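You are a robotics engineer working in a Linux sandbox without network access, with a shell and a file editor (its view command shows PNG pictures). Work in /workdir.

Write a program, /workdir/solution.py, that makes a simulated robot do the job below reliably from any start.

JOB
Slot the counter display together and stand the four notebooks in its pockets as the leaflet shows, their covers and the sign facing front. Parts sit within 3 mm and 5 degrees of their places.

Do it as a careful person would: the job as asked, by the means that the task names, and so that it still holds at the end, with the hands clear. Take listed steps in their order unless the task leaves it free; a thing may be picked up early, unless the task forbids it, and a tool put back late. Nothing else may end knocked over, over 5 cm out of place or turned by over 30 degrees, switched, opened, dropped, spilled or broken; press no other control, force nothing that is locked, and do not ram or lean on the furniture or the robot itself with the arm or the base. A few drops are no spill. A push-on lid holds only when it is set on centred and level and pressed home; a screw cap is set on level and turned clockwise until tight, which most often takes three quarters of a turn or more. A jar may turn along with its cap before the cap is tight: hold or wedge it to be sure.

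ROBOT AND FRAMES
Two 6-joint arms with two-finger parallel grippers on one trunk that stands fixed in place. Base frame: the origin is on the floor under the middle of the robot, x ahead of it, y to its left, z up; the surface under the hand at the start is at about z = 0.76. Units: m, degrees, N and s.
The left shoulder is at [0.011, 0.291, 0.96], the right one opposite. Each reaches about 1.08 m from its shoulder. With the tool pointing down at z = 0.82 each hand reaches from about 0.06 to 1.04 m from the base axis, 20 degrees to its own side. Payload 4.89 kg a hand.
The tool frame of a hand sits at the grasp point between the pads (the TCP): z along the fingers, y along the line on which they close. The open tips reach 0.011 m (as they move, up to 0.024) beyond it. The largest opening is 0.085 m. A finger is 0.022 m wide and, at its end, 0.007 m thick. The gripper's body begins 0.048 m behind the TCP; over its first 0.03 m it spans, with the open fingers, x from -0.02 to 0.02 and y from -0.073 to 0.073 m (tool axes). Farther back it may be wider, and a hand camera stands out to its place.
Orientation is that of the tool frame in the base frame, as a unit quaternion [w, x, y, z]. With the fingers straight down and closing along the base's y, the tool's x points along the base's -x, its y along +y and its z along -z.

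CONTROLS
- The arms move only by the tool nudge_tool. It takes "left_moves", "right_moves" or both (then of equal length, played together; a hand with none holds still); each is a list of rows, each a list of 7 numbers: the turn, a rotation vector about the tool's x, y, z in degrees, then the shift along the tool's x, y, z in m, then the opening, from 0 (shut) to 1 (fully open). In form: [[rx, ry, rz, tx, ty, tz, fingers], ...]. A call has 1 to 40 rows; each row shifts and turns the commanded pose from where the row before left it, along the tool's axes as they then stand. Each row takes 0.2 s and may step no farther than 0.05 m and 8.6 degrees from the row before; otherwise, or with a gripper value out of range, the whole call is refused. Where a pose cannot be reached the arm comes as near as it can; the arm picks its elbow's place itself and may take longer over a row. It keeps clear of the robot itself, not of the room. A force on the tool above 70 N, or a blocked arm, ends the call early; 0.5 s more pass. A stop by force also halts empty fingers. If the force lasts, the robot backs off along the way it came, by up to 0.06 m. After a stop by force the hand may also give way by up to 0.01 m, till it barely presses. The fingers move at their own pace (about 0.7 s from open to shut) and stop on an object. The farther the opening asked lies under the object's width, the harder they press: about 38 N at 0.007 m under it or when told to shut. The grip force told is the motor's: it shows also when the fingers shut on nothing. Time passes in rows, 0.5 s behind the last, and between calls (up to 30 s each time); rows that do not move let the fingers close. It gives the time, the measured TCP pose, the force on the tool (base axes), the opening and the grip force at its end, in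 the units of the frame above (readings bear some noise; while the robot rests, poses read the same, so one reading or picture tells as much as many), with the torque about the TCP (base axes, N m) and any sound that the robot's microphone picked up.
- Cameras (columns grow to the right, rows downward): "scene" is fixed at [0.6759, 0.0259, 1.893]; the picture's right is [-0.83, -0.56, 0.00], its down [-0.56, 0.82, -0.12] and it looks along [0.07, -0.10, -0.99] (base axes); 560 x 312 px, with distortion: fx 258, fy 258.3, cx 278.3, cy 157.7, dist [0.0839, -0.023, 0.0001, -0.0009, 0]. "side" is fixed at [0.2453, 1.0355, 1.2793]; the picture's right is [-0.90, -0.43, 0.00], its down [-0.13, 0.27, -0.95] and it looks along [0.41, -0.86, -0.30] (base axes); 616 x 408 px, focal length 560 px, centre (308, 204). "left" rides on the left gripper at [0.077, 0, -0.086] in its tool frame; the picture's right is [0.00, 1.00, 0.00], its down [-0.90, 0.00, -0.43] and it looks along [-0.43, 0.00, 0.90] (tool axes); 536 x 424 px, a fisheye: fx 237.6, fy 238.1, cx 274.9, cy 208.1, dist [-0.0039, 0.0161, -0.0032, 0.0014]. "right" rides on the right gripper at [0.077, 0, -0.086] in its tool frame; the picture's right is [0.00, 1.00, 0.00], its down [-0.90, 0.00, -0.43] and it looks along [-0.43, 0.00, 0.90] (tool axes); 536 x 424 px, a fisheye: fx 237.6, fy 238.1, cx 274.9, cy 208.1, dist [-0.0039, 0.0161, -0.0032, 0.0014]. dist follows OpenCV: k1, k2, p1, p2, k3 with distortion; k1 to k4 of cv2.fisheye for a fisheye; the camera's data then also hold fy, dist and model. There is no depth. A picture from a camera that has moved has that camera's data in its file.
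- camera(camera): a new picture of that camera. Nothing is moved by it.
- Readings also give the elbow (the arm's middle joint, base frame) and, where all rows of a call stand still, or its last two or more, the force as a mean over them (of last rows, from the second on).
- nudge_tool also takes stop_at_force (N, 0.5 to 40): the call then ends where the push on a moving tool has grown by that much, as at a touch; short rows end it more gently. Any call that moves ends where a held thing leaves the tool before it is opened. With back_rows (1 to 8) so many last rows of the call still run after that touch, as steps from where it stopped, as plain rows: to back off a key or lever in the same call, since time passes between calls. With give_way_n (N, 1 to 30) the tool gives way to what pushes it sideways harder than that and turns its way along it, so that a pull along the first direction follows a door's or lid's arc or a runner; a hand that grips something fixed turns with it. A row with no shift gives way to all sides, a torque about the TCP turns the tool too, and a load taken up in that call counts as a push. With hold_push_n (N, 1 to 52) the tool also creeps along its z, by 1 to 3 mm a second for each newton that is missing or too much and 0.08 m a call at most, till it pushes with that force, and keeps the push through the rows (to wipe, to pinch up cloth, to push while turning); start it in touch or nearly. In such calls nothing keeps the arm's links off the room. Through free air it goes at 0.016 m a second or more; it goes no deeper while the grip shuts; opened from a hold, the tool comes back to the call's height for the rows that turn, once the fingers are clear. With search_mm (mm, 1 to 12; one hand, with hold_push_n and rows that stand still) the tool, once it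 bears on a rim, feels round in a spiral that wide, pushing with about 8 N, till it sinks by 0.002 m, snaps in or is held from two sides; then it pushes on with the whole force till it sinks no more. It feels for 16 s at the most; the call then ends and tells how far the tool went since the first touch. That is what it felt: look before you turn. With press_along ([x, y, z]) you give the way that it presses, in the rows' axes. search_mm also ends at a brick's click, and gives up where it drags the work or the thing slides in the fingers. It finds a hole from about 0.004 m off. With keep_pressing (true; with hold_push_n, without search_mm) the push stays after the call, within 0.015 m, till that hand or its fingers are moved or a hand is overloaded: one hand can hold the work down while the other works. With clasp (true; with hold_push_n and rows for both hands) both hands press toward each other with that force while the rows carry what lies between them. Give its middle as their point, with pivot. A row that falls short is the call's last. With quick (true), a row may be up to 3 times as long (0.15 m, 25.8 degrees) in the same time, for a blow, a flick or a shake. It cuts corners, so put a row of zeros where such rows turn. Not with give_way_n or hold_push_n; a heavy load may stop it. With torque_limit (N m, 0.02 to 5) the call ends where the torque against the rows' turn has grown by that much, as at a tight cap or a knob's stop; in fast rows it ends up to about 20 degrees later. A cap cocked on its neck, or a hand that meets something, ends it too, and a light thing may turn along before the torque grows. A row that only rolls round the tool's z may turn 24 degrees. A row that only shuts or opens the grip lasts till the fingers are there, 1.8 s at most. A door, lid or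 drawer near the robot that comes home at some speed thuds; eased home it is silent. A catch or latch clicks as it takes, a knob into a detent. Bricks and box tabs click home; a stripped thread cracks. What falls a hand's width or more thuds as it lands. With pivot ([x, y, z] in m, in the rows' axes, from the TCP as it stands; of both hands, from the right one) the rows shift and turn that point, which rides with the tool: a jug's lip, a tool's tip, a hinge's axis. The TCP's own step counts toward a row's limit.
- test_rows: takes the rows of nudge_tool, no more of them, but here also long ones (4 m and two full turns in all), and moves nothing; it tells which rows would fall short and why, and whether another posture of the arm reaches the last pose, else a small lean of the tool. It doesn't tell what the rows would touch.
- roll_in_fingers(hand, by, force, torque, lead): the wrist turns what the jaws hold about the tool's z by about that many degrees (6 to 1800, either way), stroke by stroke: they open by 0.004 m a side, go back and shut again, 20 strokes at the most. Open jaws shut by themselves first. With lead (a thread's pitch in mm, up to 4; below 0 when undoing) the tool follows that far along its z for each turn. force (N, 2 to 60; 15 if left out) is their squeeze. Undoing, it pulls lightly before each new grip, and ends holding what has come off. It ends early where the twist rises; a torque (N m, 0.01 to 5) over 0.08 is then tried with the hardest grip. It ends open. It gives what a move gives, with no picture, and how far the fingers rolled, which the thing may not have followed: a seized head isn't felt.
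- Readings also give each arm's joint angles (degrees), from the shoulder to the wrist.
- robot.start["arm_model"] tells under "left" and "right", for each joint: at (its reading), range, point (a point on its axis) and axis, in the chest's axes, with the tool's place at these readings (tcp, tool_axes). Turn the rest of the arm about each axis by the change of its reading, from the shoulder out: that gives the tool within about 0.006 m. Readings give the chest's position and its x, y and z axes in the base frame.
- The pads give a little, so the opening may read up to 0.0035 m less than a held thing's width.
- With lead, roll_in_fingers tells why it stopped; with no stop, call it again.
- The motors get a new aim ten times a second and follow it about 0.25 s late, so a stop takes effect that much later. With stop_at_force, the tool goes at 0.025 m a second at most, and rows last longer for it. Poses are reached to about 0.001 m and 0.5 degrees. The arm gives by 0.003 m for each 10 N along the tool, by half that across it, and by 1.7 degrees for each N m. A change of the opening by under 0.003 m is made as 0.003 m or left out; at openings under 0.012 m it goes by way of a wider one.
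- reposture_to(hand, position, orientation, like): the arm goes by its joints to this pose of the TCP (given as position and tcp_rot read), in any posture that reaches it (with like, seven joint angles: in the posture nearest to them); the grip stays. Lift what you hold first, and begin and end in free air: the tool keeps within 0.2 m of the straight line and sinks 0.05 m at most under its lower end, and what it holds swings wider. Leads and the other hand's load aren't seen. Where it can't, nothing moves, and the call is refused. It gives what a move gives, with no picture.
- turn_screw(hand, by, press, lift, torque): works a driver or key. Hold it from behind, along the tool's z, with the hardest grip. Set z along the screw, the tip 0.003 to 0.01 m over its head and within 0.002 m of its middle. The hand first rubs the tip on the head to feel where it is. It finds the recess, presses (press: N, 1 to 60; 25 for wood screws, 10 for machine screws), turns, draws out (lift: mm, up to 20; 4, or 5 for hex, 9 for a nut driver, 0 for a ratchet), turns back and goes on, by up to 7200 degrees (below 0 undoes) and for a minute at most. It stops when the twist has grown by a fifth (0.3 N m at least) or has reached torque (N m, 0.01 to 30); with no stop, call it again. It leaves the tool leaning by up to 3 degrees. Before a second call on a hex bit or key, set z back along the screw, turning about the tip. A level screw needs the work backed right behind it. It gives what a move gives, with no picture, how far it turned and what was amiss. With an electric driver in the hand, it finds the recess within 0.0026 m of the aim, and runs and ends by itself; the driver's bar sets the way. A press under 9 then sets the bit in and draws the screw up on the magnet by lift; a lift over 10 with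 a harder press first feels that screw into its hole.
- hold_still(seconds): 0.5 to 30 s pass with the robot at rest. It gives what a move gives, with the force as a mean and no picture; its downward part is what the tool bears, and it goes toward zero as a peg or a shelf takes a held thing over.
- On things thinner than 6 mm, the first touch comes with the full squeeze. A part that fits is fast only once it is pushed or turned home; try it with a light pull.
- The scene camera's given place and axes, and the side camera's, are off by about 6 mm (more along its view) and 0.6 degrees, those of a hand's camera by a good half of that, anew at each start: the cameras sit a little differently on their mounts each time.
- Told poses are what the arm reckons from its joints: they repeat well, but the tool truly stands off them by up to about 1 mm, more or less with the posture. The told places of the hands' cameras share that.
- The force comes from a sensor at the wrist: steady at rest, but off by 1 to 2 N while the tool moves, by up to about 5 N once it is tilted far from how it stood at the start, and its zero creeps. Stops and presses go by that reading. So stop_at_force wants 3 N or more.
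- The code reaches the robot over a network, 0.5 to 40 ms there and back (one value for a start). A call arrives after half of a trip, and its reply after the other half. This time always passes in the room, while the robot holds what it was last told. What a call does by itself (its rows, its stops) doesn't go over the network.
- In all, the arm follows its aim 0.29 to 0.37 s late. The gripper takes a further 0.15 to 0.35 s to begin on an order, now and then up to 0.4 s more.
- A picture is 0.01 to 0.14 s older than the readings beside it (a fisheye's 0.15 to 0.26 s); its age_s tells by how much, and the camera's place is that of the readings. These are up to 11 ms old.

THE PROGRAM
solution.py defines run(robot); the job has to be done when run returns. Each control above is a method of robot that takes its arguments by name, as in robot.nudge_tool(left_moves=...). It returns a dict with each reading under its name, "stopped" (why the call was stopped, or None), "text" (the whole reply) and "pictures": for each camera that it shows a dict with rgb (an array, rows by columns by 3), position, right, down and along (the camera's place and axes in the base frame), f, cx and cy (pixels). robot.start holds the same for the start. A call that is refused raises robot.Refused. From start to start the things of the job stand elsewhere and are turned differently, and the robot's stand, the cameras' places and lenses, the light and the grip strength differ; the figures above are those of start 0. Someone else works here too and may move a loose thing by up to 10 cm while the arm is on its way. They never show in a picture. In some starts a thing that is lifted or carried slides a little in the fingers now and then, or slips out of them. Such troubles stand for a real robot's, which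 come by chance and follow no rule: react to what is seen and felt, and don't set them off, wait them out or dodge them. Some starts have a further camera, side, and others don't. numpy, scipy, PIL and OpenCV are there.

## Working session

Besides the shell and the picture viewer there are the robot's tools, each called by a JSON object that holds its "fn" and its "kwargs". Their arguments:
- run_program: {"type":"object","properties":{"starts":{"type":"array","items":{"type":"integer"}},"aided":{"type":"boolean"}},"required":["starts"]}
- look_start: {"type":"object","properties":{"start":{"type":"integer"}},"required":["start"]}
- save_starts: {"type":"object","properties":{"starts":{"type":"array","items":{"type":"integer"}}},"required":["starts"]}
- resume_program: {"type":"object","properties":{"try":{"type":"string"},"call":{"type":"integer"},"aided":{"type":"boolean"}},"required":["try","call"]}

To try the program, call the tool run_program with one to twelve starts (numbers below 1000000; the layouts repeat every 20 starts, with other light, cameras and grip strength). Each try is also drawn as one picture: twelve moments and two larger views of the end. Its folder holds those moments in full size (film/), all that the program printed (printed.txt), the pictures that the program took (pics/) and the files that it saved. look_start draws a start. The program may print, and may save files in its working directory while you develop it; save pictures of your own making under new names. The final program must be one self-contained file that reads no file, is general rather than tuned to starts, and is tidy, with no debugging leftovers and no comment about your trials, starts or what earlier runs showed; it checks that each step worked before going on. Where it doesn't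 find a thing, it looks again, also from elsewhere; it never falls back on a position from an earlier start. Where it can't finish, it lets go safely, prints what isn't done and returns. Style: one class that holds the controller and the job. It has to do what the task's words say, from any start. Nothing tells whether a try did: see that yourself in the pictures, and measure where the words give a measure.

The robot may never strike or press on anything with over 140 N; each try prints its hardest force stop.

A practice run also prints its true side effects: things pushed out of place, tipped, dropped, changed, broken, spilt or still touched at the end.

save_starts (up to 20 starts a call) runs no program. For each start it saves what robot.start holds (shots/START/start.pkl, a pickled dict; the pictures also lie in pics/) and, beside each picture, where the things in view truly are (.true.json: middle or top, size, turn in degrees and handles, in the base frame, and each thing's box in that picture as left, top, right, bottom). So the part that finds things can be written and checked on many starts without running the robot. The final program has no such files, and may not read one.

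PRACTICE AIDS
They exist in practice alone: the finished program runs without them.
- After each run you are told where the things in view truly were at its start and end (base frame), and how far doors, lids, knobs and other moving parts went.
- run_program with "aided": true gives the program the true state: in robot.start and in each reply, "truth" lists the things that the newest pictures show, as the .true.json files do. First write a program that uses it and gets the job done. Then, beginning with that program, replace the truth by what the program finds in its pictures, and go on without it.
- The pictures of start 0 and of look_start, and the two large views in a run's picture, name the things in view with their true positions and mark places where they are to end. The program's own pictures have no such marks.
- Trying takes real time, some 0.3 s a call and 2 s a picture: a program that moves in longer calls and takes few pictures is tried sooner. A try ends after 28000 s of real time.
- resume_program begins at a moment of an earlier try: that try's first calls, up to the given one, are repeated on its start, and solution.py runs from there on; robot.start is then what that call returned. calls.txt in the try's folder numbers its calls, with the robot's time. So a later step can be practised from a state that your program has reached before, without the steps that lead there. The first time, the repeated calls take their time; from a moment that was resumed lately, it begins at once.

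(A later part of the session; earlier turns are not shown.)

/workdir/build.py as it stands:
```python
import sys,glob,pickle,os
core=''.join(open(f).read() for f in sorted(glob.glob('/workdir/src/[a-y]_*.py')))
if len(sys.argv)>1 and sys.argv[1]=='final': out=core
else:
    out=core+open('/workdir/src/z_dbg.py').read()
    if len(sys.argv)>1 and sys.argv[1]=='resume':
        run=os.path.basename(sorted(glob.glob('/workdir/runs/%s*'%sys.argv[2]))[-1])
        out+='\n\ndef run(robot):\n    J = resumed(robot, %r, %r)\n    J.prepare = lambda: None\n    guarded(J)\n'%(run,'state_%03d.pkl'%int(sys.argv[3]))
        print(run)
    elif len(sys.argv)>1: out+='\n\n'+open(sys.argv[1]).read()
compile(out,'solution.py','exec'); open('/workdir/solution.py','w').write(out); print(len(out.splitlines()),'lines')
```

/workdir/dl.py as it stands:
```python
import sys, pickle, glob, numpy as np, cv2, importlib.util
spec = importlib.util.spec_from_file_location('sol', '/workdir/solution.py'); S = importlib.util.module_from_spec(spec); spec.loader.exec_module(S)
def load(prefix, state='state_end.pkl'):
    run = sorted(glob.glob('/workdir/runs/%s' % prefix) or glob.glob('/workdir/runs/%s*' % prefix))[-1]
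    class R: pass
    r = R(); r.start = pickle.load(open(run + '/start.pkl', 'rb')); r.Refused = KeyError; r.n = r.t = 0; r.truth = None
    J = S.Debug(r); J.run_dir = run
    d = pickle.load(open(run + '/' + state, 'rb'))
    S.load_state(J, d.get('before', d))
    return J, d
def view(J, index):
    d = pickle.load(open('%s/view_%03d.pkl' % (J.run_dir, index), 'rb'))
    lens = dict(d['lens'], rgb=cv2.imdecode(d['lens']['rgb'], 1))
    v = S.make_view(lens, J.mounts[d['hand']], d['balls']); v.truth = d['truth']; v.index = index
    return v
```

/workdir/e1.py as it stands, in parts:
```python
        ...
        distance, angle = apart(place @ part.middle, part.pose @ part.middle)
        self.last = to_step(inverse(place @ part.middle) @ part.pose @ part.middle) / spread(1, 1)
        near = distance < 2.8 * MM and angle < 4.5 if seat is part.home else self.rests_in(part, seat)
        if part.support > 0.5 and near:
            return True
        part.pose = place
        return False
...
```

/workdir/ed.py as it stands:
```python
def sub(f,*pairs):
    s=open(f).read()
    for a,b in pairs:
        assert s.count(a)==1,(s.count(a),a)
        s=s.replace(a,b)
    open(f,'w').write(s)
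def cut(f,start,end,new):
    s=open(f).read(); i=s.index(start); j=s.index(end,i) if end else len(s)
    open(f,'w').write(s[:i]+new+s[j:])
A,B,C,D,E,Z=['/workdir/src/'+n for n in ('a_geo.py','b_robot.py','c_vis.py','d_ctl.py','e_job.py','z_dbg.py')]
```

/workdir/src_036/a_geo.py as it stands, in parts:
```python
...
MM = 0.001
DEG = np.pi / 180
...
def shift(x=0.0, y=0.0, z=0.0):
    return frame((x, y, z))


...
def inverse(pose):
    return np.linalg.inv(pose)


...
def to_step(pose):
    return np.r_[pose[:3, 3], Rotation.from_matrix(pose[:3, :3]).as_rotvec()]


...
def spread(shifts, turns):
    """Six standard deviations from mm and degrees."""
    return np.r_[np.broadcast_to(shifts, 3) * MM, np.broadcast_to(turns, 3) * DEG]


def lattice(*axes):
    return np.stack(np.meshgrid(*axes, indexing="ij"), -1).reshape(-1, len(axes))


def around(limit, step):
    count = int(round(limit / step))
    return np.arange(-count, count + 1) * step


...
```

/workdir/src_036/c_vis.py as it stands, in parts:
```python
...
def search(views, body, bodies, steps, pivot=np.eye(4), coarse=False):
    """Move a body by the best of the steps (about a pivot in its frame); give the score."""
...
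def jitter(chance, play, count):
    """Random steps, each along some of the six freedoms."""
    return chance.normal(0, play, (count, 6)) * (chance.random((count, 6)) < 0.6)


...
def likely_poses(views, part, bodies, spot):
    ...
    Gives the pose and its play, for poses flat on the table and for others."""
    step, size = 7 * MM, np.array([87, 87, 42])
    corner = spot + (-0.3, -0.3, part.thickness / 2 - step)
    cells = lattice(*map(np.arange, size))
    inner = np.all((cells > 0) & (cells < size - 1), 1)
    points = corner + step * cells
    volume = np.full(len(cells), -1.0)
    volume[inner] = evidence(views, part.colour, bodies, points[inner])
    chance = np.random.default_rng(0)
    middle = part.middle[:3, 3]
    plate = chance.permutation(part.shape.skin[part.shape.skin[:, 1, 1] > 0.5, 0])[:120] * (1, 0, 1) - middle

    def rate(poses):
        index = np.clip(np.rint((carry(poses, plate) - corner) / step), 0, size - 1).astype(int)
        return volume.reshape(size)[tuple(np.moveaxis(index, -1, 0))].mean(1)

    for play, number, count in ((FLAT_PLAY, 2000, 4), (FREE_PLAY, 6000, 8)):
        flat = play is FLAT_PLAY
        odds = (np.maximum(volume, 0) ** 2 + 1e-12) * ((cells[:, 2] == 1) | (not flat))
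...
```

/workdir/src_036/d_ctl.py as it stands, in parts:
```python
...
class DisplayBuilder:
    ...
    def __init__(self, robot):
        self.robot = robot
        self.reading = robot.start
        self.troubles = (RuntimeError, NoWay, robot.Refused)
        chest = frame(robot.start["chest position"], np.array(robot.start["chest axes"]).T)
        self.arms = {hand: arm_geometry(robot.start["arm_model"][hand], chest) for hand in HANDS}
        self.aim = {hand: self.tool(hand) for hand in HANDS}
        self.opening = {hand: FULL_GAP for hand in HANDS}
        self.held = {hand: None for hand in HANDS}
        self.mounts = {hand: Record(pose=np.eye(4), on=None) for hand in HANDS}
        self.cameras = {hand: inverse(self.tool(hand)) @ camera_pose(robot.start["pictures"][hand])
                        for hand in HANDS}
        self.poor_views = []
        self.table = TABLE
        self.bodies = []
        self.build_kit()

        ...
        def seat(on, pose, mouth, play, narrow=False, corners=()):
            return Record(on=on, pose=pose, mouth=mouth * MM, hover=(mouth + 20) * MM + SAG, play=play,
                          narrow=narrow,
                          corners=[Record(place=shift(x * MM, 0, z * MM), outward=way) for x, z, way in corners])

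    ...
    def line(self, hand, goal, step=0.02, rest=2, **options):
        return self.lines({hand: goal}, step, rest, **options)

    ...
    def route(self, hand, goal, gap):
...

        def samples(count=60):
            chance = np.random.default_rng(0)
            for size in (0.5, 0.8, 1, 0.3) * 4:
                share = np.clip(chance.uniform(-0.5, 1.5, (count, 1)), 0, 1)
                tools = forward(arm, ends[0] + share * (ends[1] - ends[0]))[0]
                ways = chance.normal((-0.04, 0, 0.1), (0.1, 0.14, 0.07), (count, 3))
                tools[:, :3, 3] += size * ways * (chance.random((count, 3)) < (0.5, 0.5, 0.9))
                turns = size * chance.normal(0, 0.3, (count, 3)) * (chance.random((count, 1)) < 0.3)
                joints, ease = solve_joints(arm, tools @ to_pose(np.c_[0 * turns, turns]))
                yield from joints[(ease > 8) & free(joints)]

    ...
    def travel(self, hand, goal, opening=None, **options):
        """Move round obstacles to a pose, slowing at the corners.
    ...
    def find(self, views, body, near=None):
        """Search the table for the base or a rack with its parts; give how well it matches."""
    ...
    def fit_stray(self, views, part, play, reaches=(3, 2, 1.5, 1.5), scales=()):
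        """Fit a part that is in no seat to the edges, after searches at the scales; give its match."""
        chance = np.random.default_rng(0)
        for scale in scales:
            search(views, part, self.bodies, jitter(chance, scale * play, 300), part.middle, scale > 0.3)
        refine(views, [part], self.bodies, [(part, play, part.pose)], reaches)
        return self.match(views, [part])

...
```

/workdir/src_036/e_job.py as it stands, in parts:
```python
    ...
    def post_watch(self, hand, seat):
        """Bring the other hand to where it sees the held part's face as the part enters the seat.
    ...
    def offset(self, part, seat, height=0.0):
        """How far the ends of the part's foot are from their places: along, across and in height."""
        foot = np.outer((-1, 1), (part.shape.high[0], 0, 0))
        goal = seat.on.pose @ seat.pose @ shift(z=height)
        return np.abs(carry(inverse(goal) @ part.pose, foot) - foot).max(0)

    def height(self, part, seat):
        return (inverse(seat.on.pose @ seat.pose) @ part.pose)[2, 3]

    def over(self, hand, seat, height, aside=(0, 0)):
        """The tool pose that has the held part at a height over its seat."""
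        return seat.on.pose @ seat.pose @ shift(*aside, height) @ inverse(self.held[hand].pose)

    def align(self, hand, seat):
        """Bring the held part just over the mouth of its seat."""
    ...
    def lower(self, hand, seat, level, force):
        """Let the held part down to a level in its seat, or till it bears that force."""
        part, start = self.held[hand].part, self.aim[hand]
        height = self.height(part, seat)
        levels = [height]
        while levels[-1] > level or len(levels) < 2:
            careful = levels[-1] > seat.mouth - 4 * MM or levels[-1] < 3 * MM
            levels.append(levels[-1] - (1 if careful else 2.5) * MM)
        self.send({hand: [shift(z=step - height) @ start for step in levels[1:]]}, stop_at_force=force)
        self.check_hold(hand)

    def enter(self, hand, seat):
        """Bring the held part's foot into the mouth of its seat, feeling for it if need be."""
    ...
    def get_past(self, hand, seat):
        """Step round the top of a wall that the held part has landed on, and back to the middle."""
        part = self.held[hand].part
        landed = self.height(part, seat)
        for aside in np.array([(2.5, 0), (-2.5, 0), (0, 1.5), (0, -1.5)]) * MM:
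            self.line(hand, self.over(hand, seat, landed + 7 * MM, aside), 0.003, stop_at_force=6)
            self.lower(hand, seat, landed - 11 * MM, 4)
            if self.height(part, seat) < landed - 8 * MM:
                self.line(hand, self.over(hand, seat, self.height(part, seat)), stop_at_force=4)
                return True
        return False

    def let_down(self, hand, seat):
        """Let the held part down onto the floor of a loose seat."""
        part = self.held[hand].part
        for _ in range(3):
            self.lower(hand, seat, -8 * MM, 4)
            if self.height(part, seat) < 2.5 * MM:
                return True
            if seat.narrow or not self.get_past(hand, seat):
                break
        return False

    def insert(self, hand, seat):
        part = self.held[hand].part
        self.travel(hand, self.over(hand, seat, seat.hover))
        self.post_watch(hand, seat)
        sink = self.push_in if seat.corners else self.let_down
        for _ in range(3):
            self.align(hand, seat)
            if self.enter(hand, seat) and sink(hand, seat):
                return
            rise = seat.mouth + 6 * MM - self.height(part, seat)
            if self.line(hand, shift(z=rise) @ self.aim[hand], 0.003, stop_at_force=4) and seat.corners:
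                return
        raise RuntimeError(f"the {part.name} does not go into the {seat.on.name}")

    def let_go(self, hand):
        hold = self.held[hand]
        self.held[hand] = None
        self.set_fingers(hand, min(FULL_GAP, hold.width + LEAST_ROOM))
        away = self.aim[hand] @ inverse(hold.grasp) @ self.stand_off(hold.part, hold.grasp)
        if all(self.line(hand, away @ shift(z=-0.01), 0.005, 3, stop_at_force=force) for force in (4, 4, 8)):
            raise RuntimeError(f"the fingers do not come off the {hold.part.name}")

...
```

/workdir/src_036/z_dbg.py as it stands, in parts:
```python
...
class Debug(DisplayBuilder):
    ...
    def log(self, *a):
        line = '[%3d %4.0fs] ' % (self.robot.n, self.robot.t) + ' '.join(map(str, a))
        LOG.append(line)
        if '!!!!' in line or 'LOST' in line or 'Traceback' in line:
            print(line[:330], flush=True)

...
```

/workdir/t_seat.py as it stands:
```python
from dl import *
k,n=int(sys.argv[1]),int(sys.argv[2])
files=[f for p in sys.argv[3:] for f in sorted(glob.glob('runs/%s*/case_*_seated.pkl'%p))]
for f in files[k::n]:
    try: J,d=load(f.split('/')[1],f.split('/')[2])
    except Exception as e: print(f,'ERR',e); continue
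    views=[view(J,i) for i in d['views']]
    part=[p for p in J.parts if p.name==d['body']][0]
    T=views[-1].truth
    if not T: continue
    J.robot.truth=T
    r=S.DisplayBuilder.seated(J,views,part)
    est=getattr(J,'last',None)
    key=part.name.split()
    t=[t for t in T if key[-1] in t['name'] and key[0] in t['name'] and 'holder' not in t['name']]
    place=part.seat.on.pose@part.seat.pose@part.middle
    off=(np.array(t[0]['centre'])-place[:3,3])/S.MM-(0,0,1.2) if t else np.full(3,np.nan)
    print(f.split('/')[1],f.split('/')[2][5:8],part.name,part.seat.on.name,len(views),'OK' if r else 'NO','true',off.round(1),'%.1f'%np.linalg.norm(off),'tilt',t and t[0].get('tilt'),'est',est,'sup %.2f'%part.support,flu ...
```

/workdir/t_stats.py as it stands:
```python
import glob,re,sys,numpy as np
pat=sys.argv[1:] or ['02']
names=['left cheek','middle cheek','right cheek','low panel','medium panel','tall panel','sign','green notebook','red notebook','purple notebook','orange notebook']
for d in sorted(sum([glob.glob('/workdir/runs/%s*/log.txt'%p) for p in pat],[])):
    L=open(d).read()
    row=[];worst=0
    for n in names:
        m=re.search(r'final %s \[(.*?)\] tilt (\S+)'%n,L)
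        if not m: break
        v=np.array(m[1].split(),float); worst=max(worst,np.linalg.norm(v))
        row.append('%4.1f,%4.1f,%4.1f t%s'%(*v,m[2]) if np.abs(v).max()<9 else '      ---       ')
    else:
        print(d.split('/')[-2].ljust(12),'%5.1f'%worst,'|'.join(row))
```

```bash
cd /workdir && cat >> e1.py <<'EOF'
sub(C,('''SLIDES = ([],''','''def leans(angle):
    """Steps by which a standing plate may lean out of its plane."""
    return lattice([0], [0], [0], around(angle, 0.3) * DEG, [0], [0])


SLIDES = ([],'''))
EOF
python3 e1.py && python3 build.py && (export OMP_NUM_THREADS=1 OPENBLAS_NUM_THREADS=1; python3 t_seat.py 0 2 020 024 027 028 030 038 > v/seat0.txt 2>&1 & python3 t_seat.py 1 2 020 024 027 028 030 038 > v/seat1.txt 2>&1; wait); cat v/seat0.txt v/seat1.txt | sort > v/seat.txt; wc -l v/seat.txt; grep -c " OK " v/seat.txt; echo NO:; grep -E " NO |ERR|Error" v/seat.txt | sed -E 's/ +/ /g' | cut -c1-200; echo "OK but far:"; grep " OK " v/seat.txt | sed -E 's/ +/ /g' | awk '{for(i=1;i<=NF;i++) if($i=="tilt" && $(i-1)>2.7) print}' | cut -c1-200
```

```text
2584 lines
173 v/seat.txt
169
NO:
028_start21 042 medium panel base 1 NO true [ 0.7 -1.7 -0.5] 1.9 tilt 2 est [ 1.23 0.24 -0.19 -0.63 -0.2 0.2 ] sup 0.49
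028_start23 025 middle cheek base 1 NO true [nan nan nan] nan tilt [] est [ 2.91 0.56 0.86 0.37 0.97 -0.4 ] sup 0.65
030_start40 128 purple notebook base 1 NO true [-4. 1.1 -0.4] 4.2 tilt 4 est [-0.25 -5.15 -0.29 3.56 -0.07 -0.02] sup 0.78
030_start40 129 orange notebook base 1 NO true [-3.1 0.1 -0.5] 3.1 tilt 5 est [-0.4 -5.68 0.25 4.12 0.01 0.98] sup 0.62
OK but far:
020_start17 015 left cheek base 1 OK true [nan nan nan] nan tilt [] est [ 1.18 -0.08 0.68 0.45 0.37 0.06] sup 0.68
020_start17 021 middle cheek base 1 OK true [nan nan nan] nan tilt [] est [0.69 0.26 0.21 0.05 0.16 0.62] sup 0.70
020_start17 028 right cheek base 1 OK true [nan nan nan] nan tilt [] est [ 0.59 0.18 0.32 -0.09 0.29 0.2 ] sup 0.72
020_start18 015 left cheek base 1 OK true [nan nan nan] nan tilt [] est [ 0.01 0.38 0.37 -0.34 -0.04 -0.08] sup 0.70
020_start18 021 middle cheek base 1 OK true [nan nan nan] nan tilt [] est [ 0.85 0.47 0.4 -0.16 0.42 0.23] sup 0.69
020_start18 027 right cheek base 1 OK true [nan nan nan] nan tilt [] est [ 0.18 -0.05 0.16 -0.12 0.1 0.26] sup 0.71
020_start18 045 sign panel rack 2 OK true [ 5.5 0.8 -1. ] 5.6 tilt 3 est [-0.02 5.31 0.27 -2.97 0.2 0.04] sup 0.86
020_start4 015 left cheek base 1 OK true [nan nan nan] nan tilt [] est [-0.17 0.26 -0.02 -0.03 0. 0.05] sup 0.60
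020_start4 021 middle cheek base 1 OK true [nan nan nan] nan tilt [] est [ 1.37 0.19 0.53 0.29 0.54 -0.15] sup 0.62
020_start4 027 right cheek base 1 OK true [nan nan nan] nan tilt [] est [ 1.77 0.33 0.53 -0. 0.78 -0.24] sup 0.61
020_start6 015 left cheek base 1 OK true [nan nan nan] nan tilt [] est [ 0.18 -0.01 0.25 -0.05 0.07 -0.26] sup 0.64
020_start6 021 middle cheek base 1 OK true [nan nan nan] nan tilt [] est [ 1.44 0.62 0.71 -0.17 0.68 -0.11] sup 0.71
020_start6 027 right cheek base 1 OK true [nan nan nan] nan tilt [] est [ 1.43 0.33 0.45 0.23 0.63 -0.51] sup 0.67
020_start7 015 left cheek base 1 OK true [nan nan nan] nan tilt [] est [ 0.63 0.52 0.39 -0.36 0.13 -0.06] sup 0.69
020_start7 022 middle cheek base 1 OK true [nan nan nan] nan tilt [] est [ 0.85 -0.01 0.37 0.37 0.22 0.02] sup 0.74
020_start7 028 right cheek base 1 OK true [nan nan nan] nan tilt [] est [ 1.08 0.27 0.41 -0.22 0.33 -0.25] sup 0.75
020_start7 061 red notebook base 2 OK true [ 0.5 -2.9 -0.3] 2.9 tilt 0 est [ 2.25 1.54 0.22 0.9 -0. -0.14] sup 0.85
024_start1 017 left cheek base 1 OK true [nan nan nan] nan tilt [] est [ 0.76 1.01 0.43 -1.18 0.22 -0.01] sup 0.68
024_start1 023 middle cheek base 1 OK true [nan nan nan] nan tilt [] est [ 0.7 1.36 0.34 -1.73 0.31 -0.22] sup 0.73
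024_start1 029 right cheek base 1 OK true [nan nan nan] nan tilt [] est [ 0.4 0.35 0.08 -0.62 0.08 -0.4 ] sup 0.73
024_start1 068 purple notebook base 2 OK true [-0.3 2.8 0.5] 2.9 tilt 0 est [-1.57 -0.69 0.01 0.26 -0.18 -0.21] sup 0.87
024_start11 017 left cheek base 1 OK true [nan nan nan] nan tilt [] est [ 0.23 0.18 0.34 -0.08 -0.03 -0.17] sup 0.72
024_start11 023 middle cheek base 1 OK true [nan nan nan] nan tilt [] est [1.38 0.42 0.3 0.02 0.49 0.25] sup 0.73
024_start13 017 left cheek base 1 OK true [nan nan nan] nan tilt [] est [ 0.3 0.56 0.28 -0.86 0.07 -0.18] sup 0.69
024_start13 023 middle cheek base 1 OK true [nan nan nan] nan tilt [] est [ 0.22 0.59 0.23 -0.73 0.04 -0.24] sup 0.72
024_start13 029 right cheek base 1 OK true [nan nan nan] nan tilt [] est [ 0.29 0.19 0.23 -0.32 0.12 -0.49] sup 0.70
024_start19 017 left cheek base 1 OK true [nan nan nan] nan tilt [] est [ 0.23 -0.22 0.26 0.43 0.04 -0.38] sup 0.63
024_start19 029 middle cheek base 1 OK true [nan nan nan] nan tilt [] est [ 1.64 -0.8 0.74 0.47 0.77 0.43] sup 0.61
024_start19 035 right cheek base 1 OK true [nan nan nan] nan tilt [] est [ 0.46 -0.02 0.19 0.22 -0.02 -0.27] sup 0.67
024_start3 017 left cheek base 1 OK true [nan nan nan] nan tilt [] est [ 1.06 0.05 0.53 0.25 0.35 -0.27] sup 0.74
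024_start3 023 middle cheek base 1 OK true [nan nan nan] nan tilt [] est [ 1.85 0.37 0.72 0.29 0.68 -0.28] sup 0.77
024_start3 029 right cheek base 1 OK true [nan nan nan] nan tilt [] est [ 1. 0.07 0.35 0.15 0.21 -0.44] sup 0.81
027_start9 028 left cheek base 1 OK true [nan nan nan] nan tilt [] est [ 1.22 0.15 0.58 0.18 0.43 -0. ] sup 0.73
028_start21 017 left cheek base 1 OK true [nan nan nan] nan tilt [] est [ 0.95 0.23 0.44 0.13 0.35 -0.08] sup 0.72
028_start21 023 middle cheek base 1 OK true [nan nan nan] nan tilt [] est [ 0.56 0.33 0.34 -0.16 -0.01 -0.06] sup 0.77
028_start21 030 right cheek base 1 OK true [nan nan nan] nan tilt [] est [ 2.01 -0.18 0.61 0.95 0.73 -0.32] sup 0.76
028_start23 019 left cheek base 1 OK true [nan nan nan] nan tilt [] est [ 0.39 0.26 0.41 -0.33 0.14 -0.15] sup 0.65
028_start23 027 middle cheek base 1 OK true [nan nan nan] nan tilt [] est [ 2.21 -0.43 0.42 -0.01 0.4 0.44] sup 0.62
028_start23 033 right cheek base 1 OK true [nan nan nan] nan tilt [] est [ 0.14 0.73 0.28 -0.57 0.07 0.58] sup 0.66
028_start24 017 left cheek base 1 OK true [nan nan nan] nan tilt [] est [ 0.85 -0.4 0.1 0.44 0.28 0.27] sup 0.64
028_start24 023 middle cheek base 1 OK true [nan nan nan] nan tilt [] est [ 0.57 0.99 0.34 -0.77 0.13 -0.29] sup 0.68
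028_start24 029 right cheek base 1 OK true [nan nan nan] nan tilt [] est [ 0.48 -0.16 0.16 0.15 0.11 -0.2 ] sup 0.69
028_start37 017 left cheek base 1 OK true [nan nan nan] nan tilt [] est [0.44 0.27 0.23 0.09 0.34 0.26] sup 0.69
028_start37 023 middle cheek base 1 OK true [nan nan nan] nan tilt [] est [ 0.27 0.23 0.13 -0.29 -0.02 -0.18] sup 0.62
028_start37 029 right cheek base 1 OK true [nan nan nan] nan tilt [] est [ 1.5 0.03 0.36 0.27 0.47 -0.03] sup 0.69
030_start42 068 sign panel rack 2 OK true [ 7.1 -0.7 -1.4] 7.2 tilt 3 est [ 0.11 5.38 0.13 -3.23 0.21 0.08] sup 0.88
030_start42 070 sign panel rack 1 OK true [ 7.3 -0. -0.3] 7.3 tilt 3 est [ 0.07 5.84 0.08 -3.01 0.13 -0.01] sup 0.77
030_start42 072 sign panel rack 1 OK true [ 6. 0. -0.8] 6.1 tilt 3 est [-0.22 5.29 0.45 -2.89 0.09 0.03] sup 0.78
030_start42 074 sign panel rack 1 OK true [ 7.9 -1.4 -1.1] 8.1 tilt 3 est [ 0.82 5.7 0.03 -2.92 0.13 0.02] sup 0.78
030_start42 079 sign panel rack 1 OK true [ 4.8 1.4 -0.3] 5.0 tilt 3 est [-0.53 5.67 -0.1 -2.85 0. 0.02] sup 0.77
030_start42 081 sign panel rack 1 OK true [ 4.9 1.3 -0.2] 5.1 tilt 3 est [-0.65 5.62 -0.06 -2.84 0.04 -0.2 ] sup 0.77
030_start42 083 sign panel rack 1 OK true [ 3.9 1.3 -0.4] 4.1 tilt 3 est [-1. 5.45 -0.12 -2.74 -0. -0.11] sup 0.81
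030_start42 088 sign panel rack 1 OK true [ 4. 1.2 -0.2] 4.1 tilt 3 est [-0.85 5.46 0.06 -2.76 0.01 -0.02] sup 0.77
030_start42 090 sign panel rack 1 OK true [ 4.1 0.9 -0. ] 4.1 tilt 3 est [-0.45 5.03 0.02 -2.63 0.06 -0.01] sup 0.86
030_start42 092 sign panel rack 1 OK true [ 3.7 0.5 -0.3] 3.7 tilt 3 est [-0.41 5.21 -0.02 -2.72 0.02 0.03] sup 0.82
030_start42 097 sign panel rack 1 OK true [ 3.9 1.6 -0.2] 4.2 tilt 3 est [-0.62 5.35 0.1 -2.74 -0.01 0.02] sup 0.90
030_start42 099 sign panel rack 1 OK true [ 4.8 0.9 -0.8] 5.0 tilt 3 est [-0.34 5.44 -0.05 -2.84 0.01 0.05] sup 0.81
030_start42 101 sign panel rack 1 OK true [ 3.6 0.9 -0.4] 3.7 tilt 3 est [-0.27 5.23 -0.03 -2.78 -0.12 0.05] sup 0.81
030_start43 051 sign panel rack 2 OK true [-3.9 0.8 -1.5] 4.3 tilt 3 est [-0.55 -4.69 -0.03 2.58 -0.02 0.02] sup 0.87
038_start100 063 purple notebook base 1 OK true [-0.5 -2.7 -0.2] 2.8 tilt 0 est [ 0.86 0.57 -0.11 -0.36 0.77 1.17] sup 0.66
```

```bash
cd /workdir && python3 t_stats.py 020 024 027 028 038 | awk -F'|' '{print substr($1,1,19), "|", $7, "|", $8, "|", $9, "|", $10, "|", $11}'
```

```text
020_start17  408.2  |       ---        |       ---        |       ---        |       ---        |       ---       
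020_start18    2.5  | -0.0, 0.0, 0.5 t0 | -0.8, 0.5, 0.0 t0 |  0.2,-1.5, 0.0 t0 |  0.2,-2.5, 0.0 t0 | -0.8,-0.5, 0.0 t0
020_start19  438.5  |       ---        |       ---        |       ---        |       ---        |       ---       
020_start4   421.2  |       ---        |       ---        |       ---        |       ---        |       ---       
020_start6     2.8  |  0.0,-1.0, 0.5 t0 |  2.2,-1.5, 0.0 t0 |  1.2,-1.5, 0.0 t0 | -0.8,-0.5, 0.0 t0 |  1.2,-2.5, 0.0 t0
020_start7     2.8  |  0.0, 0.0, 0.5 t0 |  0.2, 0.5, 0.0 t0 |  1.2,-2.5, 0.0 t0 |  0.2,-0.5, 0.0 t0 |  1.2,-0.5, 0.0 t0
024_start1     1.5  |  0.0,-1.0, 0.5 t0 | -0.8,-0.5, 0.0 t0 |  0.2, 0.5, 0.0 t0 |  0.2, 1.5, 0.0 t0 | -0.8, 0.5, 0.0 t0
024_start11  469.8  |       ---        |       ---        |       ---        |       ---        |       ---       
024_start13  353.2  |       ---        |  3.2, 0.5, 0.0 t5 |       ---        |       ---        |       ---       
024_start19    2.3  | -0.0,-1.0, 0.5 t0 |  1.2, 0.5, 0.0 t0 |  2.2, 0.5, 0.0 t0 |  0.2, 0.5, 0.0 t0 |  0.2, 0.5, 0.0 t0
024_start3   372.7  |       ---        |  1.2,-0.5, 0.0 t0 |       ---        |       ---        |       ---       
028_start21    1.5  |  1.0,-1.0, 0.5 t0 |  1.2,-0.5, 0.0 t0 |  0.2, 0.5, 0.0 t0 |  1.2, 0.5, 0.0 t0 | -0.8,-0.5, 0.0 t0
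028_start23    2.1  |  0.0,-1.5, 0.5 t1 | -0.8,-0.9, 0.0 t0 | -1.6,-0.9, 0.0 t0 | -1.9,-0.7, 0.0 t0 | -0.7,-1.6, 0.0 t0
028_start24    2.6  | -0.0,-1.0, 0.5 t0 | -0.8,-2.5, 0.0 t0 | -0.8,-0.5, 0.0 t0 |  0.2, 0.5, 0.0 t0 | -0.8, 0.5, 0.0 t0
028_start37  417.9  |       ---        |       ---        |       ---        |       ---        |       ---       
038_start100   2.5  |  0.0,-1.0, 0.5 t0 |  1.2,-1.5, 0.0 t0 | -0.8, 0.5, 0.0 t0 |  0.2,-2.5, 0.0 t0 | -1.8,-0.5, 0.0 t0
```

```bash
cd /workdir && cat > t_nbs.py <<'EOF'
import glob,re,sys,numpy as np
rows=[]
for d in sorted(sum([glob.glob('/workdir/runs/%s*/log.txt'%p) for p in sys.argv[1:]],[])):
    L=open(d).read()
    num=lambda s: np.array(s.split(),float)
    m=re.search(r'final sign \[(.*?)\]',L)
    if not m or np.abs(num(m[1])).max()>9: continue
    ref=np.mean([num(re.search(r'final %s \[(.*?)\]'%n,L)[1]) for n in ('left cheek','middle cheek','right cheek','low panel','medium panel','tall panel','sign')],0)
    for n in ('red','green','orange','purple'):
        i=L.rfind('=== MOVE %s notebook to base'%n); j=L.find('===',i+5); T=L[i:j]
        h=re.findall(r'hold .*? vs seat \[(.*?)\] \[(.*?)\]',T); lo=re.findall(r'lower .*? vs seat \[(.*?)\] \[(.*?)\]',T); s=re.findall(r'seated .*? (?:True|False) \[(.*?)\] \[(.*?)\]',T)
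        f=num(re.search(r'final %s notebook \[(.*?)\]'%n,L)[1])
        g=re.search(r'grip (.*?) gap',T)
        if not h: continue
        t=np.array([-(f[1]-ref[1]),f[0]-ref[0]])
        rows.append(np.r_[num(h[-1][0])[:2],num(lo[-1][0])[:2],num(s[-1][0])[:2],t])
        print(d.split('/')[-2][:12].ljust(12),n.ljust(6),'hold %5.1f %5.1f r%5.1f | low %5.1f %5.1f r%5.1f | seen %5.1f %5.1f | true %5.1f %5.1f'%(*num(h[-1][0])[:2],num(h[-1][1])[1],*num(lo[-1][0])[:2],num(lo[-1][1])[1],*num(s[-1][0])[:2],*t),g[1])
R=np.array(rows); print(R.mean(0).round(2),R.std(0).round(2)); print('true-low',(R[:,6:8]-R[:,2:4]).mean(0),(R[:,6:8]-R[:,2:4]).std(0),'true-seen',(R[:,6:8]-R[:,4:6]).mean(0),(R[:,6:8]-R[:,4:6]).std(0))
EOF
python3 t_nbs.py 020 024 028 038
```

```text
020_start18  red    hold   0.5  -0.1 r -0.0 | low   1.0  -0.1 r  0.1 | seen   1.4   0.4 | true   1.4   0.2 right x 0 z -7 lean -15 flip 1
020_start18  green  hold  -0.0   0.4 r -0.2 | low   0.1  -0.6 r -0.3 | seen  -1.4   0.4 | true  -0.6  -0.8 right x 0 z 0 lean 0 flip 1
020_start18  orange hold  -0.5   0.0 r  0.1 | low  -0.2   0.3 r  0.3 | seen   0.8  -2.0 | true   0.4  -0.8 right x 0 z 0 lean -30 flip 1
020_start18  purple hold   0.3   0.7 r -0.3 | low   2.3   0.4 r -0.3 | seen   1.5  -0.8 | true   2.4   0.2 right x 0 z 0 lean -15 flip 1
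020_start6   red    hold   0.6  -0.4 r  0.0 | low   0.5   0.1 r  0.0 | seen   0.3  -1.5 | true   0.5   1.1 right x 0 z -11 lean 0 flip 1
020_start6   green  hold   0.5  -0.9 r  0.0 | low   0.5  -0.3 r  0.0 | seen  -0.7  -1.2 | true   0.5   2.1 right x 0 z 0 lean 0 flip 1
020_start6   orange hold   0.1   0.3 r -0.0 | low   1.9   0.5 r -0.2 | seen   1.4   1.4 | true   1.5   1.1 right x 0 z 0 lean -15 flip 1
020_start6   purple hold   0.3  -0.8 r -0.2 | low  -0.1  -1.6 r -0.2 | seen   0.1  -1.3 | true  -0.5  -0.9 right x 0 z 0 lean 0 flip 1
020_start7   red    hold   0.1   0.5 r -0.1 | low   2.5   0.5 r -0.2 | seen   2.1   1.3 | true   2.1   1.2 right x 0 z -4 lean -15 flip 1
020_start7   green  hold   0.2  -0.5 r -0.1 | low  -0.0   0.5 r -0.2 | seen  -0.4  -0.7 | true  -0.9   0.2 right x 0 z -7 lean 0 flip 1
020_start7   orange hold  -0.3  -0.6 r -0.1 | low   0.3   0.4 r -0.2 | seen   0.4   2.4 | true   0.1   1.2 right x 0 z 0 lean -30 flip 1
020_start7   purple hold   0.7  -0.2 r -0.3 | low   0.7   0.2 r -0.3 | seen   0.6   0.2 | true   0.1   0.2 right x 0 z 0 lean 0 flip 1
024_start1   red    hold  -0.2  -0.1 r -0.0 | low  -0.2   0.0 r -0.2 | seen  -0.1  -0.6 | true  -0.9   0.2 right x 0 z -11 lean 0 flip 1
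024_start1   green  hold   0.3  -0.6 r  0.1 | low   0.6  -0.4 r -0.0 | seen  -0.1  -0.7 | true   0.1  -0.8 right x 0 z 0 lean 0 flip 1
024_start1   orange hold  -0.1  -0.5 r -0.0 | low  -0.5  -0.8 r -0.0 | seen  -0.3  -0.9 | true  -0.9  -0.8 right x 0 z 0 lean 0 flip 1
024_start1   purple hold   0.1   0.3 r  0.1 | low  -0.4  -0.7 r -0.0 | seen  -1.3  -0.4 | true  -1.9   0.2 right x 0 z 0 lean 0 flip 1
024_start19  red    hold  -0.0   0.8 r  0.2 | low  -0.4   1.8 r  0.2 | seen  -0.6  -0.8 | true  -1.2   2.2 right x 0 z -4 lean -15 flip 0
024_start19  green  hold   0.1   0.9 r  0.1 | low  -0.2   1.5 r  0.3 | seen  -1.0  -0.2 | true  -1.2   1.2 right x 0 z 0 lean 0 flip 0
024_start19  orange hold  -0.3   0.3 r  0.2 | low  -0.8   0.5 r  0.2 | seen   0.6   4.4 | true  -1.2   0.2 right x 0 z 0 lean -30 flip 0
024_start19  purple hold  -0.5  -0.3 r  0.0 | low  -0.2  -0.1 r  0.2 | seen  -0.2   2.2 | true  -1.2   0.2 right x 0 z 0 lean 0 flip 0
028_start21  red    hold   0.6  -0.2 r -0.0 | low   0.5  -0.2 r -0.2 | seen   0.5  -0.1 | true  -1.2  -0.6 right x 0 z -11 lean 0 flip 1
028_start21  green  hold   1.0  -0.2 r -0.2 | low   0.8   0.1 r -0.2 | seen   0.8  -0.3 | true  -0.2   0.4 right x 0 z -11 lean 0 flip 1
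028_start21  orange hold  -0.2  -0.5 r -0.0 | low  -0.2  -1.2 r -0.1 | seen   0.7  -1.0 | true  -0.2  -1.6 right x 0 z 0 lean 0 flip 1
028_start21  purple hold   0.4  -0.2 r -0.4 | low  -0.2  -0.0 r -0.3 | seen  -0.5  -0.5 | true  -1.2   0.4 right x 0 z 0 lean 0 flip 1
028_start23  red    hold   0.5  -0.4 r  0.3 | low   0.5  -0.4 r  0.2 | seen   0.2   0.0 | true  -0.3  -1.5 right x 0 z -4 lean -15 flip 0
028_start23  green  hold  -0.4  -0.7 r  0.2 | low  -0.8  -0.3 r  0.2 | seen   0.0  -0.4 | true  -0.3  -0.7 right x 0 z 0 lean 0 flip 0
028_start23  orange hold  -0.0   0.2 r  0.1 | low   0.5   0.4 r -0.2 | seen   0.7  -0.3 | true   0.5  -0.5 right x 12 z 0 lean 0 flip 1
028_start23  purple hold   0.2   0.3 r -0.2 | low  -0.5  -1.1 r  0.0 | seen  -0.5  -0.5 | true  -0.5  -1.7 right x 0 z 0 lean 0 flip 0
028_start24  red    hold  -0.1  -0.0 r  0.1 | low   1.1  -0.7 r  0.0 | seen   1.3   3.4 | true  -0.2  -0.8 right x 0 z -7 lean -30 flip 1
028_start24  green  hold  -0.6  -0.1 r -0.1 | low   2.5  -0.5 r -0.2 | seen   2.2  -0.0 | true   1.8  -0.8 right x 0 z -7 lean -15 flip 1
028_start24  orange hold  -0.2  -0.0 r  0.1 | low   0.2   0.0 r -0.1 | seen  -0.3   0.2 | true  -1.2  -0.8 right x 0 z 0 lean -45 flip 0
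028_start24  purple hold  -0.5   0.3 r  0.1 | low   0.1   0.3 r  0.1 | seen  -0.1   0.1 | true  -1.2   0.2 right x 0 z 0 lean -30 flip 1
038_start100 red    hold  -0.4   0.4 r  0.2 | low  -0.7   0.4 r -0.0 | seen  -0.6   0.0 | true  -1.5  -0.8 right x 0 z -4 lean -30 flip 0
038_start100 green  hold   0.1   0.2 r  0.1 | low   0.4   0.7 r  0.1 | seen   0.2   0.5 | true   0.5   1.2 right x 0 z -11 lean 0 flip 1
038_start100 orange hold   1.1  -0.9 r -0.3 | low   1.4  -1.1 r -0.1 | seen  -1.3  -0.1 | true  -0.5  -1.8 right x 0 z 0 lean -45 flip 0
038_start100 purple hold   0.5  -0.0 r  0.3 | low   0.4   0.0 r  0.3 | seen  -1.7  -0.1 | true   1.5   0.2 right x 0 z 0 lean -30 flip 0
[ 0.11 -0.07  0.37 -0.05  0.13  0.07 -0.17 -0.01] [0.42 0.47 0.86 0.68 0.93 1.3  1.07 1.01]
true-low [-0.53904762  0.03337302] [0.64825319 0.70853336] true-seen [-0.30349206 -0.08357143] [0.8934472  1.54843402]
```

```bash
cd /workdir && grep -n "MOVE green" -A14 runs/028_start24/log.txt | sed -E 's/ +/ /g' | cut -c1-220; grep -c get_past runs/02[048]*/log.txt runs/03[08]*/log.txt | tr '\n' ' '; grep -n "def notebook_shape" -A22 src/a_geo.py; grep -n "def base_shape" -A22 src/a_geo.py; grep -n "^POCKETS\|^CHEEK\|^PANEL\|^BASE" -A1 src/a_geo.py
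```

```text
116:[264 704s] === MOVE green notebook to base right x 0 z -7 lean -15 flip 1 cost 0.18
117-[269 717s] locate notebook rack True agree [0.69 0.62] sup [0.44 0.65 0.79 0.74 0.68] moved [-0.84 -0.24 1.14] [0.04 0.01 0.67] vs truth [0.2 0.46 0.22] yaw 0.2 tilt 0 case 53
118-[272 725s] locate notebook rack True agree [0.71 0.63] sup [0.41 0.75 0.75 0.77 0.77] moved [ 0.21 -0.07 0.03] [ 0.02 0.02 -0.22] vs truth [0.04 0.29 0.25] yaw 0.0 tilt 0 case 54
119-[275 732s] grip right x 0 z -7 lean -15 flip 1 gap 7.2 force 29.0 final True
120-[283 754s] hold green notebook vs seat [ -0.33 0.01 124.38] [0.13 0.12 0.02] | in hand [-0.95 -0.7 -1.41] [ 0.15 -0.05 -0.22] | holder [-0.48 -0.08 -0.8 ] [-0.03 -0.02 -0.13] sup 0.69 0.83 case 55
121-[286 757s] hold green notebook vs seat [-0.57 -0.14 83.75] [ 0. -0.12 0.01] | in hand [ 0.32 -0.1 0.37] [-0.13 -0.27 -0.03] | holder [-0. -0.04 0.17] [-0.03 0. -0.02] sup 0.68 0.78 case 56
122-[287 761s] lower 4 vs seat [ 0.13 -0.52 70.15] [-0.16 -0.12 0.03] dF [ 0.3 0.3 -0.2]
123-[288 768s] lower 4 vs seat [ 2.51 -0.46 -0.35] [-0.08 -0.2 0.02] dF [ 0.1 -0.5 1. ]
124-[292 773s] seated green notebook True [ 2.24 -0.04 -0.19] [ 0.11 -0.1 -0.37] sup 0.69 vs truth [ 0.57 0.32 -0.72] yaw -0.4 tilt 0 case 57
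125-[292 773s] === MOVE red notebook to base right x 0 z -7 lean -30 flip 1 cost 0.31
126-[296 785s] locate notebook rack True agree [0.67 0.63] sup [0.59 0.74 0.76 0.72] moved [-0.24 0.63 -0.73] [-0.04 -0.06 -0.24] vs truth [ 0.73 0.26 -0.48] yaw -0.2 tilt 0 case 58
127-[299 793s] locate notebook rack True agree [0.55 0.64] sup [0.53 0.74 0.85 0.68] moved [ 0.14 -0.51 0.65] [-0.01 -0.01 -0.1 ] vs truth [0.21 0.35 0.18] yaw -0.3 tilt 0 case 59
128-[302 799s] grip right x 0 z -7 lean -30 flip 1 gap 7.2 force 28.5 final True
129-[310 823s] hold red notebook vs seat [ 0.1 -0.47 124.08] [ 0.23 -0.31 0. ] | in hand [ 0.57 -0.35 -0.27] [ 0.21 -0.26 -0.03] | holder [ 0.12 -0.72 0.31] [ 0.02 -0.03 0.03] sup 0.82 0.79 case 60
130-[313 826s] hold red notebook vs seat [-0.08 -0. 82.64] [-0.13 0.11 -0.01] | in hand [-0.12 -0.13 -0.1 ] [-0.02 0.09 -0. ] | holder [-0.26 0.32 -0.05] [ 0. -0.01 0.01] sup 0.81 0.73 case 61
runs/020_start17/log.txt:0 runs/020_start18/log.txt:1 runs/020_start19/log.txt:0 runs/020_start4/log.txt:0 runs/020_start6/log.txt:0 runs/020_start7/log.txt:1 runs/024_start1/log.txt:1 runs/024_start11/log.txt:0 runs/024_start13/log.txt:0 runs/024_start19/log.txt:2 runs/024_start3/log.txt:18 runs/028_start21/log.txt:0 runs/028_start23/log.txt:2 runs/028_start24/log.txt:0 runs/028_start37/log.txt:0 runs/030_start40/log.txt:1 runs/030_start41/log.txt:0 runs/030_start42/log.txt:0 runs/030_start43/log.txt:0 runs/038_start100/log.txt:0 264:def notebook_shape(colour):
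265-    """A notebook; on the left its covers end within the spiral."""
266-    shape = box((-47, 47), (-3.5, 3.5), (0, 146), colour, "white")
267-    spine = [edge_samples((-41.5 * MM, 3.5 * MM * side, 0), (-41.5 * MM, 3.5 * MM * side, 0.146),
268-                          (0, side, 0), (0, side, 0)) for side in (-1, 1)]
269-    shape.edges = np.concatenate([shape.edges[shape.edges[:, 0, 0] > -38 * MM], *spine])
270-    shape.colours[shape.skin[:, 0, 0] < -38 * MM] = "any"
271-    shape.prints = [patch((2, 38), -3.5, (11, 21)), patch((-22, 28), 3.5, (113, 129)),
272-                    patch((-44, -38), -3.5, (8, 138)), patch((-44, -38), 3.5, (8, 138))]
273-    return shape
274-
275-
276-def leaflet_shape():
277-    """The leaning leaflet on its foot; only its face is looked for."""
278-    shape = prism([(0, 0), (200, 0), (156, 268), (152, 270), (0, 6)], -210, 210, "cream")
279-    face = np.array([-0.866, 0.0, 0.5])
280-    shape.edges = shape.edges[(shape.edges[:, 2:] @ face).max(1) > 0.99]
281-    on_face = np.nonzero(shape.skin[:, 1] @ face > 0.99)[0][::3]
282-    shape.skin, shape.colours = shape.skin[on_face], shape.colours[on_face]
283-    return shape
284-
285-
286-def rack_shape(half_width, half_length, height, seats, half_gap):
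223:def base_shape():
224-    shape = joined(box((-60, 60), (-125, 125), (0, BASE_TOP), "blue"),
225-                   box((-11.8, -4.2), (14.5, 88.5), (BASE_TOP, RISER_TOP), "wood"),
226-                   box((-11.8, -4.2), (-88.5, -14.5), (BASE_TOP, RISER_TOP), "wood"))
227-    slots = []
228-    for y in CHEEK_PLACES:
229-        corners = MM * np.array([(-25.3, y - HALF_SLOT, BASE_TOP), (25.3, y - HALF_SLOT, BASE_TOP),
230-                                 (25.3, y + HALF_SLOT, BASE_TOP), (-25.3, y + HALF_SLOT, BASE_TOP)])
231-        for a, b in zip(corners, np.roll(corners, -1, 0)):
232-            slots += edge_samples(a, b, UP, UP)
233-    shape.edges = np.concatenate([shape.edges[shape.edges[:, 0, 2] > 5 * MM], slots])
234-    return shape
235-
236-
237-def cheek_shape():
238-    def top(x):
239-        return min(96, 50 + 0.762 * (x + 46))
240-
241-    outline = [(-46, TAB), (-25, TAB), (-25, 4), (-22.5, 0), (22.5, 0), (25, 4), (25, TAB),
242-               (46, TAB), (46, 92), (44, 96)]
243-    for x, depth in reversed(CHEEK_SLOTS.values()):
244-        back, front = x + HALF_SLOT, x - HALF_SLOT
245-        outline += [(back + 2, top(back)), (back, top(back) - 4), (back, TAB + depth),
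209:BASE_TOP = 20
210-RISER_TOP = 50
--
213:CHEEK_PLACES = (103, 0, -103)
214:CHEEK_SLOTS = {"low panel": (-32, 20), "medium panel": (-16, 28), "tall panel": (0, 36),
215-               "sign": (30, 40)}
216:PANEL_HEIGHTS = {"low panel": 55, "medium panel": 80, "tall panel": 105, "sign": 225}
217-# A little ahead of its pocket's middle a notebook has no room to stay leaning.
218:POCKETS = {"green": (-24.25, -51.5, BASE_TOP), "red": (-24.25, 51.5, BASE_TOP),
219-           "purple": (-8.25, -51.5, RISER_TOP), "orange": (-8.25, 51.5, RISER_TOP)}
```

```bash
cd /workdir && cat > e2.py <<'EOF'
from ed import *
sub(E,('''        self.last = to_step(inverse(place @ part.middle) @ part.pose @ part.middle) / spread(1, 1)
''',''),
('''"""Step round the top of a wall that the held part has landed on, and back to the middle."""''','''"""Step round the top of a wall that the held part has landed on."""'''),
('''                self.line(hand, self.over(hand, seat, self.height(part, seat)), stop_at_force=4)
                return True
''','''                return True
'''),
('''"""Let the held part down onto the floor of a loose seat."""''','''"""Let the held part down onto the floor of a loose seat, in its middle."""'''),
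('''            if self.height(part, seat) < 2.5 * MM:
                return True
''','''            height = self.height(part, seat)
            if height < 2.5 * MM:
                if not seat.narrow and self.offset(part, seat)[:2].max() > 1.3 * MM:
                    self.line(hand, self.over(hand, seat, height + 0.3 * MM), MM, stop_at_force=4)
                return True
'''))
cut(E,'    def insert(self, hand, seat):','    def let_go(','''    def raise_to(self, hand, seat, height):
        """Lift the held part straight up over its seat; tell whether something holds it back."""
        rise = max(0.0, height - self.height(self.held[hand].part, seat))
        return self.line(hand, shift(z=rise) @ self.aim[hand], 0.003, stop_at_force=4)

    def insert(self, hand, seat):
        """Bring the held part into a seat; where that fails, lift it clear again."""
        part, sink = self.held[hand].part, self.push_in if seat.corners else self.let_down
        self.travel(hand, self.over(hand, seat, seat.hover))
        self.post_watch(hand, seat)
        try:
            for _ in range(3):
                self.align(hand, seat)
                if self.enter(hand, seat) and sink(hand, seat):
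                    return
                if self.raise_to(hand, seat, seat.mouth + 6 * MM) and seat.corners:
                    return
            raise RuntimeError(f"the {part.name} does not go into the {seat.on.name}")
        except self.troubles:
            if self.held[hand]:
                self.raise_to(hand, seat, seat.hover)
            raise

''')
sub(D,('''        self.poor_views = []
        self.table''','''        self.poor_views = []
        self.chance = np.random.default_rng(0)
        self.table'''),
('''        def samples(count=60):
            chance = np.random.default_rng(0)
''','''        def samples(count=60, chance=self.chance):
'''),
('''        chance = np.random.default_rng(0)
        for scale in scales:
            search(views, part, self.bodies, jitter(chance,''','''        for scale in scales:
            search(views, part, self.bodies, jitter(self.chance,'''))
EOF
python3 e2.py && python3 build.py && grep -n "def find_way" -A32 src/b_robot.py && grep -n "def tip_pose" -B3 -A22 src/b_robot.py && grep -n "def gripper_balls" -B12 -A40 src/b_robot.py
```

```text
2593 lines
182:def find_way(start, goal, samples, free_between):
183-    """Corners of a free way between two sets of joint angles, grown from both ends; or None."""
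184-    trees = [[start]], [[goal]]
185-    for sample in samples:
186-        chains = [min(tree, key=lambda chain: np.linalg.norm((chain[-1] - sample) * LEVERS))
187-                  for tree in trees]
188-        linked = [free_between(chain[-1], sample) for chain in chains]
189-        if all(linked):
190-            way = chains[0] + [sample] + chains[1][::-1]
191-            for i in 2 * list(range(len(way) - 2, 0, -1)):
192-                if i < len(way) - 1 and free_between(way[i - 1], way[i + 1]):
193-                    del way[i]
194-            return way
195-        for tree, chain, link in zip(trees, chains, linked):
196-            if link:
197-                tree.append(chain + [sample])
198-    return None
199-
200-
201-def face_grasps(shape):
202-    """Tool poses, in a plate's frame, that pinch its faces; those on the middle of its top cost least."""
203-    block = shape.solids[0]
204-    size = block.high - block.low
205-    step = 6 * MM if size[0] < 0.1 else 10 * MM
206-    spots = lattice(around(block.high[0] + step, step), block.high[2] + 8 * MM
207-                    - np.arange(0, size[2] + 16 * MM, 4 * MM))
208-    pad = np.insert(lattice(middles(-0.011, 0.011, 4 * MM), middles(-0.0135, 0.024, 4 * MM)), 1, 0, 1)
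209-    palm = np.array([(x, 0, -0.056) for x in around(0.04, 0.01)]
210-                    + [(x, 0, -0.068) for x in around(0.036, 0.012) + 0.084])
211-    poses, costs = [], []
212-    for lean, flip in lattice(np.arange(-180, 180, 15), (0, 180)):
213-        tools = np.tile(turn("y", lean) @ DOWN @ turn("z", flip), (len(spots), 1, 1))
214-        tools[:, [0, 2], 3] = spots
242-                  opening=opening, sink=8 * MM)
243-
244-
245:def tip_pose(lean, yaw, toward):
246-    """A shut hand that leans away from a thing which lies along x, before (1) or behind (-1) it.
247-
248-    The tip's corner nearest to the thing is at the origin; with the thing before it, the hand is
249-    raised till its lowest corner is level with the origin."""
250-    tool = turn("y", -toward * lean) @ turn("z", yaw) @ DOWN
251-    corners = carry(tool, TIP_CORNERS)
252-    x, _, z = corners[np.argmax(toward * corners[:, 0])]
253-    return shift(-x, 0, -(corners[:, 2].min() if toward > 0 else z)) @ tool
6-LEVERS = np.array([0.8, 0.7, 0.5, 0.35, 0.3, 0.15])
7-
8-
9-def finger_tip(gap):
10-    """How far the finger tips reach beyond the TCP at this opening."""
11-    return -0.033 + np.sqrt(0.0575 ** 2 - (gap / 2 - 0.0057) ** 2)
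12-
13-
14-TIP_CORNERS = lattice((-0.011, 0.011), (-0.0075, 0.0075), [finger_tip(0)])
15-
16-
17-@lru_cache(maxsize=None)
18:def gripper_balls(gap):
19-    """The hand with its camera as balls (x, y, z, radius) in the tool frame."""
20-    tip, pad = finger_tip(gap), gap / 2
21-    knuckle = np.array([pad + 0.0075, tip - 0.0445])
22-    hinge = knuckle + (0.018, -0.0065)
23-    swing = 0.8 * (1 - gap / FULL_GAP) - 0.12
24-    crank = np.array([0.0306 + 0.0317 * np.cos(swing), -0.0835 + 0.0317 * np.sin(swing)])
25-    links = [((pad + 0.0037, tip - 0.0037), (pad + 0.0037, tip - 0.034), 0.011, 0.0042),
26-             ((pad + 0.007, tip - 0.011), knuckle + (0.005, 0), 0.0085, 0.005),
27-             (knuckle, hinge, 0.0135, 0.0075),
28-             ((0.0132, -0.0775), knuckle, 0.0195, 0.0068),
29-             (hinge, crank, 0.0135, 0.0075),
30-             ((0.0306, -0.0835), crank, 0.0135, 0.0095)]
31-    balls = []
32-    for start, end, half_width, radius in links:
33-        count = int(np.linalg.norm(np.subtract(end, start)) / (1.3 * radius)) + 2
34-        inner = half_width - 0.8 * radius
35-        for y, z in np.linspace(start, end, count):
36-            for x in np.linspace(-inner, inner, int(2 * inner / (1.4 * radius)) + 2):
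37-                balls += [(x, y, z, radius), (x, -y, z, radius)]
38-    balls += [(0.029 * np.cos(a), 0.029 * np.sin(a), -0.071, 0.012) for a in np.arange(16) * np.pi / 8]
39-    balls.append((0, 0, -0.085, 0.027))
40-    balls += [(0, 0, z, 0.042) for z in (-0.108, -0.125, -0.15)]
41-    balls += [(-0.03, 0, -0.125, 0.032), (0.055, 0, -0.115, 0.015), (0.086, 0, -0.104, 0.027)]
42-    return np.array(balls)
43-
44-
45-def arm_geometry(model, chest):
46-    """Joint axes and link sizes of an arm with three parallel joints between two others."""
47-    used = [i for i, axis in enumerate(model["axis"]) if np.linalg.norm(axis) > 0.5]
48-    points = carry(chest, np.array(model["point"])[used])
49-    axes = unit(np.array(model["axis"])[used] @ chest[:3, :3].T)
50-    u, _, v = np.linalg.svd(np.array(model["tool_axes"]).T)
51-    tool = chest @ frame(model["tcp"], u @ v)
52-    normal = axes[1]
53-    wrist = points[5] + tool[:3, 2] * ((points[4] - points[5]) @ tool[:3, 2])
54-    in_plane = np.eye(3) - np.outer(normal, normal)
55-    upper, lower = in_plane @ (points[2] - points[1]), in_plane @ (points[3] - points[2])
56-    return Record(used=used, points=points, axes=axes, tool=tool, upper=upper, lower=lower,
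57-                  at=np.array(model["at"])[used] * DEG, limits=np.array(model["range"])[used] * DEG,
58-                  wrist=wrist, hand=(tool[:3, 3] - wrist) @ tool[:3, 2],
```

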